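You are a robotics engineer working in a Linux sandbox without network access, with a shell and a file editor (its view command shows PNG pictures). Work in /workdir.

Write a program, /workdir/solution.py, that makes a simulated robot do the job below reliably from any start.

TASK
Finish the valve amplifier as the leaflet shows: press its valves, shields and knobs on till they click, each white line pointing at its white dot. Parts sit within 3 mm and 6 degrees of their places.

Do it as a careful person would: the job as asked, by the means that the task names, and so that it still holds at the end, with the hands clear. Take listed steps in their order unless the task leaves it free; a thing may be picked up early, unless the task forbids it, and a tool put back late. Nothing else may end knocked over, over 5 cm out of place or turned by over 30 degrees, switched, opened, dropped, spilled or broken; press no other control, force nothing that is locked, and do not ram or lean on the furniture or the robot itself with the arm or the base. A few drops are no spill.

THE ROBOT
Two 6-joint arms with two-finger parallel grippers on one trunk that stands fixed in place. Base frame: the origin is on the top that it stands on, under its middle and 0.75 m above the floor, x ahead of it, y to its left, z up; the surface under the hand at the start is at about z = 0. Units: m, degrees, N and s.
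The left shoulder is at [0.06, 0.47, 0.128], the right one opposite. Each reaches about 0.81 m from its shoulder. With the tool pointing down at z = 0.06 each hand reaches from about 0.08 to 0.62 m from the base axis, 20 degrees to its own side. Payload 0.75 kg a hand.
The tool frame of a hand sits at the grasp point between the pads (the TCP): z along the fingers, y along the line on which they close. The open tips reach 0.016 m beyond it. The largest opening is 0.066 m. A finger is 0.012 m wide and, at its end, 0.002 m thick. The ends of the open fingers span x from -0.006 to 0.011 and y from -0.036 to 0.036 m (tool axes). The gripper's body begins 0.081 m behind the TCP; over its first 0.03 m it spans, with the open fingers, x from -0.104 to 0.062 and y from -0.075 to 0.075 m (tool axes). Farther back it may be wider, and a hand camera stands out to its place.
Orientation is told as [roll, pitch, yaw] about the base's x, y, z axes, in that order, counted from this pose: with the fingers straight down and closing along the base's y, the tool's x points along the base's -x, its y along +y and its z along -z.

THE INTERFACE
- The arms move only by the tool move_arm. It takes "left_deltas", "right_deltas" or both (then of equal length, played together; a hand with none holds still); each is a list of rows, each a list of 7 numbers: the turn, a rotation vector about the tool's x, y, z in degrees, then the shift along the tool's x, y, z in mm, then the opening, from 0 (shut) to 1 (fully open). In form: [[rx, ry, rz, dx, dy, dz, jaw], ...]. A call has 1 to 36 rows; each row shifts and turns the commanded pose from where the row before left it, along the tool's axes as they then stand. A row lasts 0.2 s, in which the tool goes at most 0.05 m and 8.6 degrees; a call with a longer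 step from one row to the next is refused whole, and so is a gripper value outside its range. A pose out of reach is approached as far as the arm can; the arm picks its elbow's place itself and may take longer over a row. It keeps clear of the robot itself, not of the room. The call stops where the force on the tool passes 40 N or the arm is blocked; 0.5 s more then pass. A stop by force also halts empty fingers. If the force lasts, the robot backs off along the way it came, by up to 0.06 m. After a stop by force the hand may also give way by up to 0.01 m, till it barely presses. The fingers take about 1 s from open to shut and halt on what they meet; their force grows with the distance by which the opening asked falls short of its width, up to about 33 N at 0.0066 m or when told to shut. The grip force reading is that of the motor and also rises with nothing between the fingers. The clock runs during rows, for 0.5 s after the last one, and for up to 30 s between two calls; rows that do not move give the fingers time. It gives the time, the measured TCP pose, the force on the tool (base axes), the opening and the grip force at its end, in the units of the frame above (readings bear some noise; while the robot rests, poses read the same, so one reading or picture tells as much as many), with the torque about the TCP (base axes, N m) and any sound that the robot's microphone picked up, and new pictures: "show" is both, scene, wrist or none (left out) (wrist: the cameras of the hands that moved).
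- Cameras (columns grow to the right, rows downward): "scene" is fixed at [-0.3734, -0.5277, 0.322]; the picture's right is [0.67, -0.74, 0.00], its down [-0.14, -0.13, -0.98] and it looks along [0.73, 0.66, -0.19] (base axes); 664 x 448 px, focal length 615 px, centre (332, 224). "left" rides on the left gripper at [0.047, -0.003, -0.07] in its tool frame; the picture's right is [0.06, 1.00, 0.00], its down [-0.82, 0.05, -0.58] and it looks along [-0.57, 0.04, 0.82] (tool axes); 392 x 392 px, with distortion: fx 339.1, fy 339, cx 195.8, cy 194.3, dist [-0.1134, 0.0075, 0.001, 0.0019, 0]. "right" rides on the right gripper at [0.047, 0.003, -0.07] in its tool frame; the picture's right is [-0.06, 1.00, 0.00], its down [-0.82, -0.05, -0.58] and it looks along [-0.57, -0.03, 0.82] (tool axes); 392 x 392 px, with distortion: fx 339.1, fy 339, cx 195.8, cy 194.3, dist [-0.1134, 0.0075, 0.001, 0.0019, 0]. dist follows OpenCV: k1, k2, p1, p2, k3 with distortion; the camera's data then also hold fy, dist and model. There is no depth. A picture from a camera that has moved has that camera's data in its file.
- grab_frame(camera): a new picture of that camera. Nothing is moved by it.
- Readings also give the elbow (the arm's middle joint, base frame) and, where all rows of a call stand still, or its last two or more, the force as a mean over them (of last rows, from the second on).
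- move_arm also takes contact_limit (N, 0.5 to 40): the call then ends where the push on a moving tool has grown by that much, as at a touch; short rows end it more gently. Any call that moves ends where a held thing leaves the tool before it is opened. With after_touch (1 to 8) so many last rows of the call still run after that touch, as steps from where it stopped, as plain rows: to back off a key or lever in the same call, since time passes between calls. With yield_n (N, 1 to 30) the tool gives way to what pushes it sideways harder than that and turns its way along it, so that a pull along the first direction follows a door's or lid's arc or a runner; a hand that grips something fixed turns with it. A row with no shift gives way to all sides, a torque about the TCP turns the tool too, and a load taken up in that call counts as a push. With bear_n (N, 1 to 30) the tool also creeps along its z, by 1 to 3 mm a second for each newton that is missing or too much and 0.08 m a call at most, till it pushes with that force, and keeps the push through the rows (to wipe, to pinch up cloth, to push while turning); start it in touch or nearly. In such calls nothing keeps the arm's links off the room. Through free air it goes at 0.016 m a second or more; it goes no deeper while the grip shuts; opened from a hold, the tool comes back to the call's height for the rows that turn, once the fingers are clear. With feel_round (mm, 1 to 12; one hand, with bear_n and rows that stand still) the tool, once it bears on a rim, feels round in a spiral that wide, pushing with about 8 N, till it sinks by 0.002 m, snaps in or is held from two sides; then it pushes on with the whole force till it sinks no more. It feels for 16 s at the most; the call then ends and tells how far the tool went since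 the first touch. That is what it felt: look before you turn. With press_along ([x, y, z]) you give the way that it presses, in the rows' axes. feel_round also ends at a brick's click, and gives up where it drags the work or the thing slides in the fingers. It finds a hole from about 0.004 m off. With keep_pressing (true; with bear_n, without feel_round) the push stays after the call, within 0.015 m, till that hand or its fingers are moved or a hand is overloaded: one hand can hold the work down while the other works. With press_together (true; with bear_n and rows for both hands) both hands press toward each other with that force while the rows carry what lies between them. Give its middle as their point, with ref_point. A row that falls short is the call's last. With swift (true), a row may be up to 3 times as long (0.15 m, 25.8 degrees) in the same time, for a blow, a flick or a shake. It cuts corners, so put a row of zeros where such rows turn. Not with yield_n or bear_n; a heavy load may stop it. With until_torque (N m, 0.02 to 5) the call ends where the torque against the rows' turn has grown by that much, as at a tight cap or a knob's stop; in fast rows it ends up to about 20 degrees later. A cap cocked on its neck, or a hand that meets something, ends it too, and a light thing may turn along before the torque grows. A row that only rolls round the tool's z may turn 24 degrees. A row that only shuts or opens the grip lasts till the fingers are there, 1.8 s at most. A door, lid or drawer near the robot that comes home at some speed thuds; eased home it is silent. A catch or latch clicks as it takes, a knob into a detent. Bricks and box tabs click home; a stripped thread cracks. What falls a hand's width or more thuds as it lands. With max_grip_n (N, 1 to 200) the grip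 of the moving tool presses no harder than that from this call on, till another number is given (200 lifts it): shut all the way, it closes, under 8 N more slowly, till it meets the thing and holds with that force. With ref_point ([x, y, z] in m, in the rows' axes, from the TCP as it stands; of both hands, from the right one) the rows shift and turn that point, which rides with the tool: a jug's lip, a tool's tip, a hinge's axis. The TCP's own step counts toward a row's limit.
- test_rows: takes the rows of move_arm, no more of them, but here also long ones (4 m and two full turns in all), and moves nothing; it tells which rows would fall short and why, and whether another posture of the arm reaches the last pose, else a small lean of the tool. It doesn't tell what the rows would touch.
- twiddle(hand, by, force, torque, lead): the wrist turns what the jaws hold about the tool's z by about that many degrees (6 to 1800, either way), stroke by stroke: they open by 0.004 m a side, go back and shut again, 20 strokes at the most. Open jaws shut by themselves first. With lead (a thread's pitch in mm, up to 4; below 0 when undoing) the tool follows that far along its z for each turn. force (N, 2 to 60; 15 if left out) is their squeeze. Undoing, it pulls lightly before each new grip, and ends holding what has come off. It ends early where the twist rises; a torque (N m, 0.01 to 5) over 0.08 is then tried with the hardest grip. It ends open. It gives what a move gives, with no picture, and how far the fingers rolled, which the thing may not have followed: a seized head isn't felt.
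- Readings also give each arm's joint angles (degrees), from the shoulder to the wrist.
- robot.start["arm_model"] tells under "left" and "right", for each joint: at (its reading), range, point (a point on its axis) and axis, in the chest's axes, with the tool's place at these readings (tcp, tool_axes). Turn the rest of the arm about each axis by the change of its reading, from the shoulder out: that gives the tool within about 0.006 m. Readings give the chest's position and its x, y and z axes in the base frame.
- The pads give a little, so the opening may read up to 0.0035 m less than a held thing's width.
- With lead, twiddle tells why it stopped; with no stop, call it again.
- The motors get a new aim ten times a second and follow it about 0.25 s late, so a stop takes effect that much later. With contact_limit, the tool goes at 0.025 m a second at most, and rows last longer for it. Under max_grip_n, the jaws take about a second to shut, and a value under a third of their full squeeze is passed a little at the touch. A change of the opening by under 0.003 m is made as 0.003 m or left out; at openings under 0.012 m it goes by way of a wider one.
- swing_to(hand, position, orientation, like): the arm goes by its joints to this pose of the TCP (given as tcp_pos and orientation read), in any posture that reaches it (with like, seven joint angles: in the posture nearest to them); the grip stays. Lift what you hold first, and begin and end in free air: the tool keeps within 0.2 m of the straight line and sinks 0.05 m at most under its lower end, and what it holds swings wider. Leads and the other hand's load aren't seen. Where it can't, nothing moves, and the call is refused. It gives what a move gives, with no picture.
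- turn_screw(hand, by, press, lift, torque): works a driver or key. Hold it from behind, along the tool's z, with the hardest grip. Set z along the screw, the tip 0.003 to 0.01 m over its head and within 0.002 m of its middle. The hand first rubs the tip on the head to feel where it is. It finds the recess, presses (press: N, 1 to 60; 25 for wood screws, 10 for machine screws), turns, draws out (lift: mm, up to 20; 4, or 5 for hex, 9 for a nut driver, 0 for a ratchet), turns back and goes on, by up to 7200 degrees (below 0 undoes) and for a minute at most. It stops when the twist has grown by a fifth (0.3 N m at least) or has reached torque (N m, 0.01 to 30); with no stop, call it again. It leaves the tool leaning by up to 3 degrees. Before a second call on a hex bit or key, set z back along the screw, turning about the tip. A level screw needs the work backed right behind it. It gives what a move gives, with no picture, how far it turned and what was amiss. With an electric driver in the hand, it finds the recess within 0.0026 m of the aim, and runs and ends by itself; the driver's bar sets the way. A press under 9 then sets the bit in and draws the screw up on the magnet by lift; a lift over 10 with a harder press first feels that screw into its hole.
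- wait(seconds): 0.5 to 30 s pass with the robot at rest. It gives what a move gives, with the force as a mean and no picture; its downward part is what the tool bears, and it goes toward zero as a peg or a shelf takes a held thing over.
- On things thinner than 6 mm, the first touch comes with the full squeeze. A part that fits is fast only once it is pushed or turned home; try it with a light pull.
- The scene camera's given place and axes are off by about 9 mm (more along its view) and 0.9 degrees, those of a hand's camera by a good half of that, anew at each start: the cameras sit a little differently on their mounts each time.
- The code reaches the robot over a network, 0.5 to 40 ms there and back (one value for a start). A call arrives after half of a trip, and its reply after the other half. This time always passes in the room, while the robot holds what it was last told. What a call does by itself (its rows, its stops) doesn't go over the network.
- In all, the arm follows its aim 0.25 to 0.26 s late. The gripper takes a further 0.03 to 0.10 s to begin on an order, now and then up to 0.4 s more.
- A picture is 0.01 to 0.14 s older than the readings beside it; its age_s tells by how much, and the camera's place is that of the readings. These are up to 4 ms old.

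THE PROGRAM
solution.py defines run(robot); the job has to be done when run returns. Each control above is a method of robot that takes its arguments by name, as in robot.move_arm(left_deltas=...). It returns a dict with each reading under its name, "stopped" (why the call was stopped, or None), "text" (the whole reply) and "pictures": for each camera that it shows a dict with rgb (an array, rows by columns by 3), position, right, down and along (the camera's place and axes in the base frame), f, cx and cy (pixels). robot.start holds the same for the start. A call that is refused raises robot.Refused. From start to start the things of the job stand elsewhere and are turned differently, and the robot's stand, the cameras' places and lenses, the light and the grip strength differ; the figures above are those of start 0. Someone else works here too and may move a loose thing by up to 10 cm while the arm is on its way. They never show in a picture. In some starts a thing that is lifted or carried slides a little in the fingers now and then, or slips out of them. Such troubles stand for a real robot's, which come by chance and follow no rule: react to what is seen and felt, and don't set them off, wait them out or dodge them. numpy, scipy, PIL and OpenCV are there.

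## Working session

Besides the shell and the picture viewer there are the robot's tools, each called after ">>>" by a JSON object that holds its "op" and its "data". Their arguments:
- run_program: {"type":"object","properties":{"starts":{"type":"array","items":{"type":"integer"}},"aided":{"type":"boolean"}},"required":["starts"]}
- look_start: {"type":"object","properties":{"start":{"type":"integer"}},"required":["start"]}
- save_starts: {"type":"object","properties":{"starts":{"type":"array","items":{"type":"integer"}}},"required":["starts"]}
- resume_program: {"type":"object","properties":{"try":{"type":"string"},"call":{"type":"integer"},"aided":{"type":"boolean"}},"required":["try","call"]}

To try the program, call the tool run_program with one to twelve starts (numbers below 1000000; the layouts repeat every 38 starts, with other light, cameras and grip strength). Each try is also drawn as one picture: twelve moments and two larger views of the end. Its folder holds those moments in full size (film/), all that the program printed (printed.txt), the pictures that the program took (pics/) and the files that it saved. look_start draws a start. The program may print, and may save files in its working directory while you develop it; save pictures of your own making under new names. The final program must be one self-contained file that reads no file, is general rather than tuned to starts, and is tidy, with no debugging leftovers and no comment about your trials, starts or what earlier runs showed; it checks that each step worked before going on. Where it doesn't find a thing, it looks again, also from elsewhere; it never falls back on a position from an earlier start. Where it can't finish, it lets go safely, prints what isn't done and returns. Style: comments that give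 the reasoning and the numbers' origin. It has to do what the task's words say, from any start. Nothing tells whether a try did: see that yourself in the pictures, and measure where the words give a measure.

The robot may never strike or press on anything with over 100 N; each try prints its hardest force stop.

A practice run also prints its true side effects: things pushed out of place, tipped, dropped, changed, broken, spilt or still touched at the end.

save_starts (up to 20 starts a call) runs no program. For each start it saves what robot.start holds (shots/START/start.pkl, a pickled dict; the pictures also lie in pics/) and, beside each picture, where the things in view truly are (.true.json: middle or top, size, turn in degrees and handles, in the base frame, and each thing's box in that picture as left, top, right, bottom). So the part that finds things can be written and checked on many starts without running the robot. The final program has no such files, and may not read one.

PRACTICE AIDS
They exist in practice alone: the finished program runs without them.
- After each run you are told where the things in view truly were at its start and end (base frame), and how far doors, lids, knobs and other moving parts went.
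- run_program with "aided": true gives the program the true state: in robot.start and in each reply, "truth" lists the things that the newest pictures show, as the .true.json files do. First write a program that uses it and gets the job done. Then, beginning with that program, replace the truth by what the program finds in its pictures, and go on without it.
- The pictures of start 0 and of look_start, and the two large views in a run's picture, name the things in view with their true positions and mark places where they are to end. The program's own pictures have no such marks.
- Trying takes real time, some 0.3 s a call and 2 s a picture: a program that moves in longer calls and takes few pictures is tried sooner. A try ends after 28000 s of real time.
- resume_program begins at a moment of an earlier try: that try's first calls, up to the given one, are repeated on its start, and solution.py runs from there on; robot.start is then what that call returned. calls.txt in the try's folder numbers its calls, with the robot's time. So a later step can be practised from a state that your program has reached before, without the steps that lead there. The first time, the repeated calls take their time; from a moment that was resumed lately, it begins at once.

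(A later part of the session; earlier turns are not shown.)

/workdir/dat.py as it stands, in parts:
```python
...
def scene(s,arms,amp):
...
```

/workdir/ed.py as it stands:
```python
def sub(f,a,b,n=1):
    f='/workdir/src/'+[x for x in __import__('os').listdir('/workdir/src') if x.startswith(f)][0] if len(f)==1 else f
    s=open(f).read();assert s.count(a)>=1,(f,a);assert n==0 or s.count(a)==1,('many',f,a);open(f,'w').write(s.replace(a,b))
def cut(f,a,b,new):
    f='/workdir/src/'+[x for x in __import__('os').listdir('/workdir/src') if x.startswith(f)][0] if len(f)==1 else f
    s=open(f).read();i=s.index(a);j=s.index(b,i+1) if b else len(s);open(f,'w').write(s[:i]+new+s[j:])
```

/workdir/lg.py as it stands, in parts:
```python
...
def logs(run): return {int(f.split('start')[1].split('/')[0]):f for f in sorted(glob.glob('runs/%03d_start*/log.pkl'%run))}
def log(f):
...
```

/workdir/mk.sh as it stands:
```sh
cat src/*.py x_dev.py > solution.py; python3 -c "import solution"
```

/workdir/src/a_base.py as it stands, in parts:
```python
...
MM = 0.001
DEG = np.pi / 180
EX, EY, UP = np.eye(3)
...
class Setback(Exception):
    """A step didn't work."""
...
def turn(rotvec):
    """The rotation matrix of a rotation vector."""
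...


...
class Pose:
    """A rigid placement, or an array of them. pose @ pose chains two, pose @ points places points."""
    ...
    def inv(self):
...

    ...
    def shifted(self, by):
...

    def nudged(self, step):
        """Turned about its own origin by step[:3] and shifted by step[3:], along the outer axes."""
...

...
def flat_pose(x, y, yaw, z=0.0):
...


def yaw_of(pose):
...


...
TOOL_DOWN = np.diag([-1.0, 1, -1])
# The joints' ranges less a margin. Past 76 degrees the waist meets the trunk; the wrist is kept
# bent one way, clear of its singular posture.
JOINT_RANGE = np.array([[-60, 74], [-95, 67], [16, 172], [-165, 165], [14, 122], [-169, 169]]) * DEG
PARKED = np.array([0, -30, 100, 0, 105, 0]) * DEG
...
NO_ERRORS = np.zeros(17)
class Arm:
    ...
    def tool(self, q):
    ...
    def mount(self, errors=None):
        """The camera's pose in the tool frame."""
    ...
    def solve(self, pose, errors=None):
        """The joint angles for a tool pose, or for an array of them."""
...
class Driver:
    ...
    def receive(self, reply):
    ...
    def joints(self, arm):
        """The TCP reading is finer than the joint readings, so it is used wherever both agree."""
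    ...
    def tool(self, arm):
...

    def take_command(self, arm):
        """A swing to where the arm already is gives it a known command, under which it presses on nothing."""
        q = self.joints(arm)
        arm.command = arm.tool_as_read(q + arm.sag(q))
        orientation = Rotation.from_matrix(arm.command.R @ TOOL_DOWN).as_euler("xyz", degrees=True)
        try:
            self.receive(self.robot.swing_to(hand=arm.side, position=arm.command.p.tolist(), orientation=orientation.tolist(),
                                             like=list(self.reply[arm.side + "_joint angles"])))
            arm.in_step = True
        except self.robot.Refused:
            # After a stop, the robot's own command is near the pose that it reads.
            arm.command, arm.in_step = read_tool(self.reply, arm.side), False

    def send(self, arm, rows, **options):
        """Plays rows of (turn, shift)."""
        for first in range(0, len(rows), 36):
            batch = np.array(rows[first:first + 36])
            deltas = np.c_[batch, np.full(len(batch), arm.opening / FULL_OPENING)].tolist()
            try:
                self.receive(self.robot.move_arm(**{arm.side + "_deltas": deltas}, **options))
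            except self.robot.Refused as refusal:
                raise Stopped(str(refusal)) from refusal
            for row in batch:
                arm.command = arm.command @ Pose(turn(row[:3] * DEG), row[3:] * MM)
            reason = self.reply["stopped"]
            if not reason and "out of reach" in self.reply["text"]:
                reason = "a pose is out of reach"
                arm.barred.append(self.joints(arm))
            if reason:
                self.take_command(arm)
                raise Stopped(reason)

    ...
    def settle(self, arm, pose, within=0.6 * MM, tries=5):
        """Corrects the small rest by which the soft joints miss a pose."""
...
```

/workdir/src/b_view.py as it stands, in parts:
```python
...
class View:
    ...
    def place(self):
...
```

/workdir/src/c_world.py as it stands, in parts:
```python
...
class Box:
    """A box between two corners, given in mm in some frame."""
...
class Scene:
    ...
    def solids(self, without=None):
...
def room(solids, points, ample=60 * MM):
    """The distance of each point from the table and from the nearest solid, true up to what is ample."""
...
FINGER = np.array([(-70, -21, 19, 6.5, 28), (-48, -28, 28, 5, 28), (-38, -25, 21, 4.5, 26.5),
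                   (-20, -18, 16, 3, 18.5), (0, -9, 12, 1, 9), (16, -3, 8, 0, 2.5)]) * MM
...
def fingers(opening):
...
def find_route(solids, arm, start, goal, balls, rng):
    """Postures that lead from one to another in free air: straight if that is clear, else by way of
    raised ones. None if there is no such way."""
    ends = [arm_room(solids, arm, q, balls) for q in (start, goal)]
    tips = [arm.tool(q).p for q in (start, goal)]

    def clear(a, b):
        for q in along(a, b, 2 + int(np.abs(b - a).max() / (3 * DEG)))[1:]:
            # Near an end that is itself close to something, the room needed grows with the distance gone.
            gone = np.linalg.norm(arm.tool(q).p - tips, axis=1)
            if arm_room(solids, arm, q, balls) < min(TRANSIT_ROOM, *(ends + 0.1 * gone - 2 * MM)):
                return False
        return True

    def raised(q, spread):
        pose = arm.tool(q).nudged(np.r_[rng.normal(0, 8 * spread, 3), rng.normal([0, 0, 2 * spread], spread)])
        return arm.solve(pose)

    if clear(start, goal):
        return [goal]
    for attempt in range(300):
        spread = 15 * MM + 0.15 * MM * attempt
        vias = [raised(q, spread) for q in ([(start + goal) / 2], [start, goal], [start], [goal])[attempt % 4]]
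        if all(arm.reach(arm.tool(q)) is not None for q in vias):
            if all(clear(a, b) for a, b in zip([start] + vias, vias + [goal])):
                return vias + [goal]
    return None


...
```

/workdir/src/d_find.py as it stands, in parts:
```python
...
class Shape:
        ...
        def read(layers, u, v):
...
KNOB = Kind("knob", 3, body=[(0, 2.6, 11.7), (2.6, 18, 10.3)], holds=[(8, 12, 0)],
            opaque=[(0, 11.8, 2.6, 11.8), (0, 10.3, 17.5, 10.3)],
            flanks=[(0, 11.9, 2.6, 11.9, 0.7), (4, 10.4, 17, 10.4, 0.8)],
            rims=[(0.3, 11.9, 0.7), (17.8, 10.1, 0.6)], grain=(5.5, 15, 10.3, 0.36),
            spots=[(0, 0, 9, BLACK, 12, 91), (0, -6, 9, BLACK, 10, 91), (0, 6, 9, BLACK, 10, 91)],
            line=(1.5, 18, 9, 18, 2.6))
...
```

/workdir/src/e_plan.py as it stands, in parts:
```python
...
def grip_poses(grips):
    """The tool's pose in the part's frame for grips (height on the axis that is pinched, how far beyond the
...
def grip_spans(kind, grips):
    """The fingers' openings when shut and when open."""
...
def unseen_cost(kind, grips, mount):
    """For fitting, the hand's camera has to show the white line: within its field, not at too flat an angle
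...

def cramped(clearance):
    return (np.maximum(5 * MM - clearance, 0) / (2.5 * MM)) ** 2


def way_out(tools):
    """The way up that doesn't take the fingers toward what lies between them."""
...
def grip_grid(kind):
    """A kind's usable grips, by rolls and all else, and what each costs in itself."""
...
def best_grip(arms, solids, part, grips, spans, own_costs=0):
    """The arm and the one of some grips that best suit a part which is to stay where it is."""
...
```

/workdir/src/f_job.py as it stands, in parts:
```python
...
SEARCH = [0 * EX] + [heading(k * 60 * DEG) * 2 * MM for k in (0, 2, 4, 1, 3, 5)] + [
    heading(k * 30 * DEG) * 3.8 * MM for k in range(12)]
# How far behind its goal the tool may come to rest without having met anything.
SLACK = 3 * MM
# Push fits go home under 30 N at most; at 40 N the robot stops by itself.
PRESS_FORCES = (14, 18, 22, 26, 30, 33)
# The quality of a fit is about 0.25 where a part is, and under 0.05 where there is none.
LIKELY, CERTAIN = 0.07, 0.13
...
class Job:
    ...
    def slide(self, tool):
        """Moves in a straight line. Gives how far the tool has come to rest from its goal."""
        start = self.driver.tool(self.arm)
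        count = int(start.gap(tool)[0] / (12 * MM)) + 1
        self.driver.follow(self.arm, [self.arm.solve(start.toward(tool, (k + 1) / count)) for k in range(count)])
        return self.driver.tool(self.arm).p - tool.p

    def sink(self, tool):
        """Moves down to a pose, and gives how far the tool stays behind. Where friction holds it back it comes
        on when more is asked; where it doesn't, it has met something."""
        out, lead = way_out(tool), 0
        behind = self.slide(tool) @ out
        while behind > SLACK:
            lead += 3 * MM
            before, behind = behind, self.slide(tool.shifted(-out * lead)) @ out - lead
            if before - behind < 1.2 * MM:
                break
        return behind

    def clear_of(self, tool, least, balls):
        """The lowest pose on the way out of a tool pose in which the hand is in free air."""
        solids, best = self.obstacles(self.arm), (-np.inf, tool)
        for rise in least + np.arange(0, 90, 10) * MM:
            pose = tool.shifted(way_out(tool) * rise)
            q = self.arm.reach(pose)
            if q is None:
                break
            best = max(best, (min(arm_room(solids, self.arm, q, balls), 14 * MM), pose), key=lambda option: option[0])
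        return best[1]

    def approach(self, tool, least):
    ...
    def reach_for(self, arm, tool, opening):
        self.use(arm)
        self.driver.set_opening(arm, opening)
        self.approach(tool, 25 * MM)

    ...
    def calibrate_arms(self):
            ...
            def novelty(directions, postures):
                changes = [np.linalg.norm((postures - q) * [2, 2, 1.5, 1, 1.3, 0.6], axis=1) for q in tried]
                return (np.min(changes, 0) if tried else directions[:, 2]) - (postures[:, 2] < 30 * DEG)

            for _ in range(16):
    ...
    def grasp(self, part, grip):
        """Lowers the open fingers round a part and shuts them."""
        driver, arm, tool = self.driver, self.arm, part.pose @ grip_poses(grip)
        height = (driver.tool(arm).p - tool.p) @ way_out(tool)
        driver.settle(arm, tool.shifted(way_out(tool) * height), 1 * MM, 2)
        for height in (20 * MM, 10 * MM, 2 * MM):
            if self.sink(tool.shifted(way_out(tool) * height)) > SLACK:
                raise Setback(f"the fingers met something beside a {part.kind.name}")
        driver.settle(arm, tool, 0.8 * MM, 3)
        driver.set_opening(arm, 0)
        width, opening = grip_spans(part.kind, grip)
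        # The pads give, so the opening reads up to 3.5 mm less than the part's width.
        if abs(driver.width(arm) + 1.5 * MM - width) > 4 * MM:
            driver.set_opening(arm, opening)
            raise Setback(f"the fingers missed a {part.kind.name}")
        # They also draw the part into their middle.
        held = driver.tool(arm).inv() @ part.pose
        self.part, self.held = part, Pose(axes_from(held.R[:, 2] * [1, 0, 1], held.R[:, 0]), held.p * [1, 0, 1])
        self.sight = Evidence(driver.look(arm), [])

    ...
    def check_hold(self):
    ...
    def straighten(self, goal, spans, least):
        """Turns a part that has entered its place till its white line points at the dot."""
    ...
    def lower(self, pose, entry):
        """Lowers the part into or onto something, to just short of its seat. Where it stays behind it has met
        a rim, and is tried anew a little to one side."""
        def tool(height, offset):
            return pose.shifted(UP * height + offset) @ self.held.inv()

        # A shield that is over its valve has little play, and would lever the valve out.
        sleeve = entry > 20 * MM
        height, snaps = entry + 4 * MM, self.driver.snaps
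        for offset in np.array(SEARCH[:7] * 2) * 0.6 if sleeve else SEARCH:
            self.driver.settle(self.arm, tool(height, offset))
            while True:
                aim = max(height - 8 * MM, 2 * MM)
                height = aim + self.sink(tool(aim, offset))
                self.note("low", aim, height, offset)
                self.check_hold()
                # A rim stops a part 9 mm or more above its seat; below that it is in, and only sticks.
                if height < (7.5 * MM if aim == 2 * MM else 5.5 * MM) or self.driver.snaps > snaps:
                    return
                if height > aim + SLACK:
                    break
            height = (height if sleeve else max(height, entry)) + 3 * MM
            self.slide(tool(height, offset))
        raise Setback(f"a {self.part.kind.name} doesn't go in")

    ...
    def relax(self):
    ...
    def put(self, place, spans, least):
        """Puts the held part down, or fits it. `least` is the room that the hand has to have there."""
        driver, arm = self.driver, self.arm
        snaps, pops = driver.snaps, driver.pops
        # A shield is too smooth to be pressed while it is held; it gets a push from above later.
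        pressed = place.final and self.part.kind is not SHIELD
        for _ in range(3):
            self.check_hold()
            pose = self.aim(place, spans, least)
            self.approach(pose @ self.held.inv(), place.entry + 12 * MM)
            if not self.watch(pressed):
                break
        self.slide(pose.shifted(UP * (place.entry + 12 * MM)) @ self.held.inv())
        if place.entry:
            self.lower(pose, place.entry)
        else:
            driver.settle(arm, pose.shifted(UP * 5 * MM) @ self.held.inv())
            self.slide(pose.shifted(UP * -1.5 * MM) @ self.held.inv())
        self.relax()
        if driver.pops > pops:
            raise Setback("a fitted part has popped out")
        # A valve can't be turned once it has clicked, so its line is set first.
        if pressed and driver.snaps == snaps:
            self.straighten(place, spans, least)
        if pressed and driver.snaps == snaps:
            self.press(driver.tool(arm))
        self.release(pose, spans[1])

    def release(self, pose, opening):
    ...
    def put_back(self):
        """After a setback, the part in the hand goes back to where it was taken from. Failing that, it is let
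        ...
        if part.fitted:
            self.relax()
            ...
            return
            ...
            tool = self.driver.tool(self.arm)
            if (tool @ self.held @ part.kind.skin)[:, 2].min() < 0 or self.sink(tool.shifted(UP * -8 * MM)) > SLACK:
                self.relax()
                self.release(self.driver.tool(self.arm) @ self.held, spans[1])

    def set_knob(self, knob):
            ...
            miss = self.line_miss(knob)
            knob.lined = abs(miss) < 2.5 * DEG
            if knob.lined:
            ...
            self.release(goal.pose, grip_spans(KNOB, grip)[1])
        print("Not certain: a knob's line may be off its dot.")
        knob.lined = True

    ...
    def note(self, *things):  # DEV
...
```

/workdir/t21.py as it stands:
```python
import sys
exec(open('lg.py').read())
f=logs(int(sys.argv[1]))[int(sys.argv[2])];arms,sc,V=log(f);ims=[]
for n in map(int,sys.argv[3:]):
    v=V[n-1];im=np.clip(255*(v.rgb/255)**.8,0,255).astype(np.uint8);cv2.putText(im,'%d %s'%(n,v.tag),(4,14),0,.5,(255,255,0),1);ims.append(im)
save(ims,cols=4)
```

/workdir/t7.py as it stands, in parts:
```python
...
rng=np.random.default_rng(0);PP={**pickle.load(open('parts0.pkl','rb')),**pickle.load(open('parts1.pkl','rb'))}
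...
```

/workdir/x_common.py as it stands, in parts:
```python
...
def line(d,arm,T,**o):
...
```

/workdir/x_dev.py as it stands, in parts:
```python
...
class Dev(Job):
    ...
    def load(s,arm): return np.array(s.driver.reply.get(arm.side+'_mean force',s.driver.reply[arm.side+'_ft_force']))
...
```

```bash
cd /workdir; export OMP_NUM_THREADS=1 OPENBLAS_NUM_THREADS=1; sed -n 1,22p runs/034_start8/log.txt | cut -c1-250; cat > t41.py <<'E'
exec(open('lg.py').read())
import sys
np.set_printoptions(precision=1,suppress=True,linewidth=200)
def dense(op):
    P=[]
    for z in np.arange(16,-60,-1)*MM:
        least, most, inner, outer = (np.interp(z, FINGER[:, 0], column) for column in FINGER[:, 1:].T)
        P+=[(x,y+op/2,z) for x in np.linspace(least,most,25) for y in(inner,outer)]+[(x,y+op/2,z) for x in(least,most) for y in np.linspace(inner,outer,10)]
    P=np.array(P);return np.vstack([P,P*[1,-1,1]])
f=logs(34)[8];arms,sc,V=log(f);D=pickle.load(open(f,'rb'))
for m in D['M']:
    if m['who2']=='sink' and 680<m['t1']<770 or m['who2']=='sink' and m['t1']>1270:
        a=arms[m['side']];v=[v for v,d in zip(V,D['V']) if d['t']<m['t1']][-1];T=a.tool(m['q1']);g=a.tool(m['path'][-1])
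        tb=[t for u in V[:v.n] for t in u.truth if t['name']=='valve board'][-1];B=v.G@flat_pose(*tb['centre'][:2],tb['yaw']*DEG);bd=sc.valve_board
        o=[]
        for nm,b in(('est',bd),('true',B)):
            S=[Box(b,(-62.5,-72.5,0),(62.5,72.5,8)),Box(b,(-56,-65.5,0),(56,65.5,23))]
            for P in(fingers(m['w']),dense(m['w'])):
                d=room(S,g@P);o.append('%s %.1f@%s'%(nm,d.min()/MM,(P[d.argmin()]/MM).round()))
        print('%.0f'%m['t1'],m['ok'],g.p/MM,'miss',(T.p-g.p)/MM,'F',m['F'],'w%.1f'%(m['w']/MM),*o)
print((bd.p-B.p)/MM,(yaw_of(bd)-yaw_of(B))/DEG,g.R)
E
python3 t41.py; python3 t21.py 34 8 90 91 93 94
```

```text
 180  19 cal [0.31 0.15 0.  ] cpu 10
 379  55 examine short valve [211. 403.  15.] n 4 q0.21 f676  e1.4,0.3,0.5 t88/92 
 417  60 examine tall valve [385. 290.  16.] n 5 q0.14 f429  e0.7,-0.5,0.7 t91/90 
 417  60 survey [1, 1, 1] tal90:0.13 sho31:0.17 sho88:0.21 tal91:0.14 shi0:0.35 shi100:0.24 kno2:0.30 kno3:0.33 kno87:0.26  cpu 68
 464  64 examine short valve [291. 286.  39.] n 4 q0.20 f444  e0.3,0.4,1.0 t31/31 
 482  68 board [0.05 0.2 ] e [0.55 0.13]
 482  68 plan short valve left c3.5 r5.2 h54 b3 p-15 roll268 g6.9 > UP [266. 334.  45.] cpu 81
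 512  70    pre0.21 [closed w25.8 e0.7,0.3,1.0 t31/31]
 535  72    [hover e-0.7,0.6,0.5 t0/1] 9:9.0 2:2.7 [down w25.8 e0.0,0.1,0.7 t0/2 y-73.1]
 536  73   put e0.5,-1.9,-0.0 t0/0 
 542  74 amp [0.1  0.01]
 563  78 examine short valve [266. 336.  44.] n 4 q0.29 f608 l0.46 e0.3,0.1,-0.9 t0/0 y0.1 
 563  78 plan short valve left c0.0 r7.6 h40 b3 p0 roll180 g7.6 > GOAL [309. 225.  86.] cpu 87
 588  80    pre0.25 [closed w27.7 e0.5,-0.2,-0.9 t0/0 y0.1]
 617  83    [L-0.7 c0.57 e0.4,0.2,-0.6 t0/0 y-0.1] 9:10.0 2:3.1 [L0.2 c0.64 e0.0,-0.7,-0.6 t0/0 y-0.3] F14:3 F18:15 F22:22 F26:22 <snap> F30:24 d[-0.  -0.2 -4.5] [pressed w27.7 e0.1,0.1,-1.1 t0/0 y0.1]
 618  84   put e-0.0,-0.0,0.0 t0/0 y0.0 CLICKED
 623  85 amp [0.17 0.  ]
 641  89 examine short valve [210. 402.  15.] n 4 q0.20 f680  e1.2,-0.1,0.2 t91/92 
 659  93 board [-0.17  1.11] e [0.38 0.24]
 659  93 plan short valve left c14.2 r0.1 h55 b12 p-55 roll119 g1.9 > UP [266. 397.  45.] cpu 110
 690  94   STOP ['grasp', 'sink', 'slide'] stopped in row 3 (left hand): the force on the tool passed its limit at 41 N (the readings are from after the  [-21.   3. 142.  29.  76.  59.] True
 690  94    pre0.21
686 True [222.9 431.7  39.9] miss [-1.1  0.9 -0.1] F [ 2.2 -0.8 -2.2] w31.9 est 0.7@[  8. -18.  16.] est 0.1@[  6. -19.  15.] true 0.2@[  4. -18.  16.] true -0.5@[  4. -19.  15.]
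688 True [218.  431.5  31.2] miss [4.2 1.6 7.2] F [ 0.1  2.7 25.2] w30.0 est 0.1@[ 10. -20.   9.] est 0.0@[ 10. -20.   8.] true -0.9@[ 10. -20.   9.] true -1.7@[ 10. -21.   8.]
690 False [216.6 431.4  28.6] miss [ 4.8  1.5 10. ] F [-1.6  0.3  1.1] w28.1 est 1.6@[ 11. -21.   4.] est 0.8@[ 10. -21.   6.] true -0.3@[ 11. -21.   4.] true -1.0@[ 10. -21.   6.]
762 True [222.3 430.9  40.1] miss [-2.1 -0.8 -1. ] F [-2.8 -0.6  3.2] w31.5 est 1.0@[  8. -18.  16.] est 0.3@[  5. -19.  14.] true 0.3@[  4. -19.  13.] true -0.3@[  4. -19.  14.]
764 False [217.4 430.5  31.4] miss [2.3 0.  6.5] F [0.2 0.8 2.5] w28.1 est 1.0@[ 11. -21.   4.] est -0.0@[ 10. -20.   7.] true 0.3@[ 11. -21.   4.] true -1.2@[ 10. -21.   6.]
1282 True [223.  431.4  41. ] miss [-0.9 -1.4 -0.1] F [ 2.3  0.4 -2.3] w31.9 est 1.2@[  4. -18.  16.] est 0.5@[  5. -19.  15.] true 1.2@[  8. -18.  16.] true 0.5@[  5. -19.  15.]
1284 True [218.2 431.1  32.2] miss [ 3.9 -0.5  6. ] F [ 1.1  3.6 20.6] w30.4 est -0.1@[ 10. -21.   9.] est -0.2@[ 10. -20.   8.] true -0.1@[ 10. -21.   9.] true -0.1@[ 10. -20.   8.]
1285 True [216.7 431.   29.6] miss [ 5.  -0.8  7.8] F [ 2.4  5.2 32.2] w29.6 est 1.3@[ 11. -22.   4.] est 0.2@[ 10. -21.   7.] true 1.3@[ 11. -22.   4.] true 0.2@[ 10. -21.   7.]
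[0.2 0.3 0. ] 180.2456266468517 [[ 0.3 -0.9 -0.4]
 [-0.8 -0.  -0.6]
 [ 0.5  0.5 -0.7]]
```

View /workdir/v/a.png

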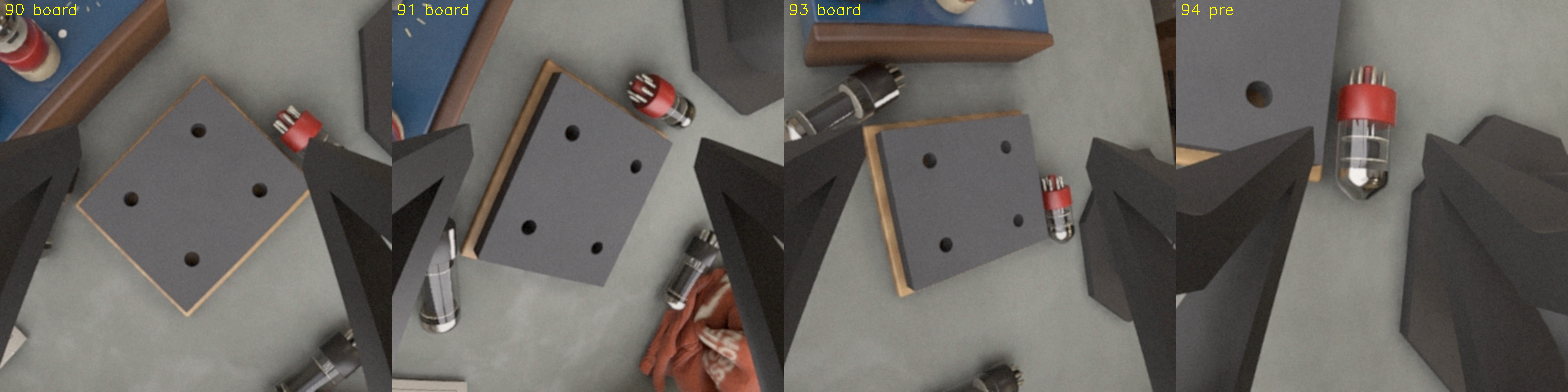

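```bash
cd /workdir; grep -l "plan_move" t*.py; grep "plan short" runs/033_start8/log.txt runs/03[0-2]_start8/log.txt | cut -c1-200
```

```text
t7.py
runs/033_start8/log.txt: 472  65 plan short valve left c3.5 r5.6 h53 b4 p-15 roll268 g8.8 > UP [336. 396.  45.] cpu 73
runs/033_start8/log.txt: 551  75 plan short valve left c0.0 r6.9 h39 b1 p0 roll180 g6.9 > GOAL [310. 225.  86.] cpu 76
runs/033_start8/log.txt: 892 127 plan short valve left c12.2 r4.1 h17 b10 p-96 roll81 g5.2 > LIE [452. 456.  15.] cpu 138
runs/033_start8/log.txt: 976 136 plan short valve left c6.4 r4.0 h35 b7 p-54 roll85 g6.1 > UP [336. 396.  45.] cpu 145
runs/033_start8/log.txt:1050 146 plan short valve left c0.0 r5.9 h51 b13 p-0 roll180 g8.5 > GOAL [310. 175.  86.] cpu 148grep: runs/03[0-2]_start8/log.txt: No such file or directory
```

```bash
cd /workdir; export OMP_NUM_THREADS=1 OPENBLAS_NUM_THREADS=1; rm -rf src_034; cp -r src src_034; cat > p3.py <<'E'
import sys; sys.path.insert(0,'/workdir')
from ed import *
# A
sub('a','''# The joints' ranges less a margin. Past 76 degrees the waist meets the trunk; the wrist is kept
# bent one way, clear of its singular posture.
JOINT_RANGE = np.array([[-60, 74], [-95, 67], [16, 172],''','''# The joints' ranges less a margin. Past 76 degrees the waist meets the trunk. The elbow, which is straight
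# at 11 degrees, and the wrist are kept bent one way, clear of their singular postures.
JOINT_RANGE = np.array([[-60, 74], [-95, 67], [28, 172],''')
sub('a','''        orientation = Rotation.from_matrix(arm.command.R @ TOOL_DOWN).as_euler("xyz", degrees=True)
        try:
            self.receive(self.robot.swing_to(hand=arm.side, position=arm.command.p.tolist(), orientation=orientation.tolist(),
                                             like=list(self.reply[arm.side + "_joint angles"])))
''','''        orientation = Rotation.from_matrix(arm.command.R @ TOOL_DOWN).as_euler("xyz", degrees=True)
        posture = np.insert(arm.solve(arm.command, NO_ERRORS), 2, 0) / DEG
        try:
            self.receive(self.robot.swing_to(hand=arm.side, position=arm.command.p.tolist(),
                                             orientation=orientation.tolist(), like=posture.tolist()))
''')
sub('a','''            if not reason and "out of reach" in self.reply["text"]:
''','''            if not reason and ("out of reach" in self.reply["text"] or self.joints(arm)[2] < 13 * DEG):
''')
sub('f','''                return (np.min(changes, 0) if tried else directions[:, 2]) - (postures[:, 2] < 30 * DEG)
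''','''                return np.min(changes, 0) if tried else directions[:, 2]
''')
# B
sub('e','''def cramped(clearance):
    return (np.maximum(5 * MM - clearance, 0) / (2.5 * MM)) ** 2
''','''def cramped(clearance):
    """Places are known to about 1 mm, and the hand keeps to its way about as well."""
    return (np.maximum(5 * MM - clearance, 0) / (2.5 * MM)) ** 2 + (np.maximum(2.5 * MM - clearance, 0) / MM) ** 2
''')
# C
sub('c','''    def raised(q, spread):
        pose = arm.tool(q).nudged(np.r_[rng.normal(0, 8 * spread, 3), rng.normal([0, 0, 2 * spread], spread)])
        return arm.solve(pose)
''','''    def raised(q, spread):
        """The hand rises as it is, or the whole arm does from the shoulder."""
        if rng.random() < 0.5:
            return arm.solve(arm.tool(q).nudged(np.r_[rng.normal(0, 8 * spread, 3), rng.normal([0, 0, 2 * spread], spread)]))
        return np.clip(q + rng.normal([0, -8 * spread, 0, 0, 0, 0], 3 * spread), *(JOINT_RANGE + [DEG, -DEG]).T)
''')
sub('c',"    for attempt in range(300):\n        spread = 15 * MM + 0.15 * MM * attempt","    for attempt in range(400):\n        spread = 15 * MM + 0.15 * MM * attempt")
# D
cut('f','    def sink(self, tool):','    def clear_of','''    def sink(self, tool, steering):
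        """Moves down to a pose, and gives how far the tool stays behind. Where friction holds it back it comes
        on when more is asked; where it doesn't, it has met something. Friction also makes a sinking arm stray
        sideways. The shift `steering` makes up for both, and is improved in place while the way is free."""
        out, lead, behind = way_out(tool), 0, np.inf
        while True:
            self.slide(tool.shifted(steering - out * lead))
            before, behind = behind, (self.driver.tool(self.arm).p - tool.p) @ out
            if behind < SLACK:
                break
            if before - behind < 1.2 * MM or self.driver.force(self.arm) @ out > FIRM_TOUCH:
                return behind
            lead += 3 * MM
        tip = self.held @ (-UP * self.part.kind.length / 2) if self.part else np.zeros(3)
        steering -= 0.7 * (self.driver.tool(self.arm) @ tip - tool @ tip) + out * lead
        steering.clip(np.array([-4, -4, -6]) * MM, np.array([4, 4, 1]) * MM, out=steering)
        return behind

''')
sub('f','''        """Moves in a straight line. Gives how far the tool has come to rest from its goal."""
''','''        """Moves in a straight line."""
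''')
sub('f','''        return self.driver.tool(self.arm).p - tool.p

''','''
''')
sub('a','''    def take_command(self''','''    def force(self, arm):
        return np.array(self.reply[arm.side + "_ft_force"])

    def take_command(self''')
sub('f','''SLACK = 3 * MM
''','''SLACK = 3 * MM
# The joints' friction shows as up to 15 N; more than that is a touch.
FIRM_TOUCH = 17
''')
cut('f','        height = (driver.tool(arm).p - tool.p) @ way_out(tool)\n','        driver.settle(arm, tool, 0.8','''        out, steering = way_out(tool), np.zeros(3)
        driver.settle(arm, tool.shifted(out * ((driver.tool(arm).p - tool.p) @ out)), 1 * MM, 2)
        for height in np.array([27, 21, 15, 10, 6, 2]) * MM:
            if self.sink(tool.shifted(out * height), steering) > SLACK:
                arm.barred.append(arm.solve(tool))
                raise Setback(f"the fingers met something beside a {part.kind.name}")
''')
sub('f',"self.approach(tool, 25 * MM)","self.approach(tool, 30 * MM)")
cut('f','        height, snaps = entry + 4 * MM, self.driver.snaps\n','        raise Setback(f"a {self.part.kind.name} doesn\'t go in")','''        height, snaps, steering = entry + 2 * MM, self.driver.snaps, np.zeros(3)
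        for offset in np.array(SEARCH[:7] * 2) * 0.6 if sleeve else SEARCH:
            # A run-up in free air teaches the steering.
            self.slide(tool(height + 12 * MM, offset))
            for ahead in (8, 4, 0):
                self.sink(tool(height + ahead * MM, offset), steering)
            while True:
                aim = max(height - 7 * MM, 2 * MM)
                height = aim + self.sink(tool(aim, offset), steering.copy())
                self.note("low", aim, height, offset)
                self.check_hold()
                # A rim stops a part 9 mm or more above its seat; below that it is in, and only sticks.
                if height < (7.5 if aim < 4.5 * MM else 5.5) * MM or self.driver.snaps > snaps:
                    return
                if height > aim + SLACK:
                    break
            height = height + 2 * MM if sleeve else max(height, entry) + 2 * MM
''')
sub('f','''        self.slide(pose.shifted(UP * (place.entry + 12 * MM)) @ self.held.inv())
        if place.entry:
            self.lower(pose, place.entry)
        else:
''','''        if place.entry:
            self.lower(pose, place.entry)
        else:
            self.slide(pose.shifted(UP * 12 * MM) @ self.held.inv())
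''')
sub('f',"self.approach(pose @ self.held.inv(), place.entry + 12 * MM)","self.approach(pose @ self.held.inv(), place.entry + 14 * MM)")
sub('f','''            if (tool @ self.held @ part.kind.skin)[:, 2].min() < 0 or self.sink(tool.shifted(UP * -8 * MM)) > SLACK:
''','''            lowest = (tool @ self.held @ part.kind.skin)[:, 2].min()
            if lowest < 0 or self.sink(tool.shifted(UP * -8 * MM), np.zeros(3)) > SLACK:
''')
# E
cut('f','''            knob.lined = abs(miss) < 2.5 * DEG''','''        print("Not certain: a knob's line''','''            knob.lined = abs(miss) < 3.5 * DEG
            if knob.lined:
                return
            grips, holding = grip_grid(KNOB)
            holding = holding + unseen_cost(KNOB, grips, self.arm.mount())
            arm, grip = best_grip(self.arms, self.scene.solids(knob), knob, grips, grip_spans(KNOB, grips), holding)
            knob.pose, spans = goal.pose @ Pose(turn(UP * miss)), grip_spans(KNOB, grip)
            self.reach_for(arm, knob.pose @ grip_poses(grip), spans[1])
            self.grasp(knob, grip)
            self.straighten(goal, spans, -2 * MM)
            self.relax()
            self.release(goal.pose, spans[1])
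''')
E
python3 p3.py; sh mk.sh; cat t7.py; grep -n "barred" src/*.py
```

```text
import sys
exec(open('dat.py').read())
rng=np.random.default_rng(0);PP={**pickle.load(open('parts0.pkl','rb')),**pickle.load(open('parts1.pkl','rb'))}
def desc(pl,part):
    if pl is None: return 'NONE'
    c,r,arm,g,place=pl;return '%s c%.0f r%.1f h%.0f b%.0f p%.0f g%.1f>%s'%(arm.side[0],c,r/MM,(g[0]+part.kind.length/2)/MM,g[1]/MM,g[2]/DEG,g[4]/MM,'G' if place.final else 'U' if place.pose.R[2,2]>.9 else 'L')
for s in [int(a) for a in sys.argv[1:]]:
    arms,amp,V,P,T=data(s);sc=scene(s,arms,amp);K={k.name:k for k in SH.values()};sc.parts=[Part(K[n],p,R[:,2]) for n,R,p in PP[s]];o=[];t0=time.time()
    for kind,idx in((SHORT,(0,1)),(TALL,(2,3)),(SHIELD,(0,1)),(KNOB,(0,1,2))):
        for p,i in zip([p for p in sc.parts if p.kind is kind],idx):
            if p.upright(): p.pose=Pose(axes_from(UP,heading(rng.uniform(0,7))),p.pose.p);p.lined=True
            g=goal_place(amp,kind,i);sol=sc.parts
            if kind is SHIELD: pass
            pl=plan_move(list(arms.values()),sc,p,g,stopping_places(sc,p,lambda x:True,rng),rng);o.append(kind.name[:3]+('U ' if p.upright() else 'L ')+desc(pl,p));p.pose=g.pose
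    print(s,'%.0fs'%(time.time()-t0),' | '.join(o),flush=True)
src/a_base.py:152:        self.barred = []
src/a_base.py:286:                arm.barred.append(self.joints(arm))
src/e_plan.py:80:    for barred in arm.barred:
src/e_plan.py:81:        cost += 20 * (np.abs(q - barred).max(-1) < 12 * DEG)
src/f_job.py:319:                arm.barred.append(arm.solve(tool))
```

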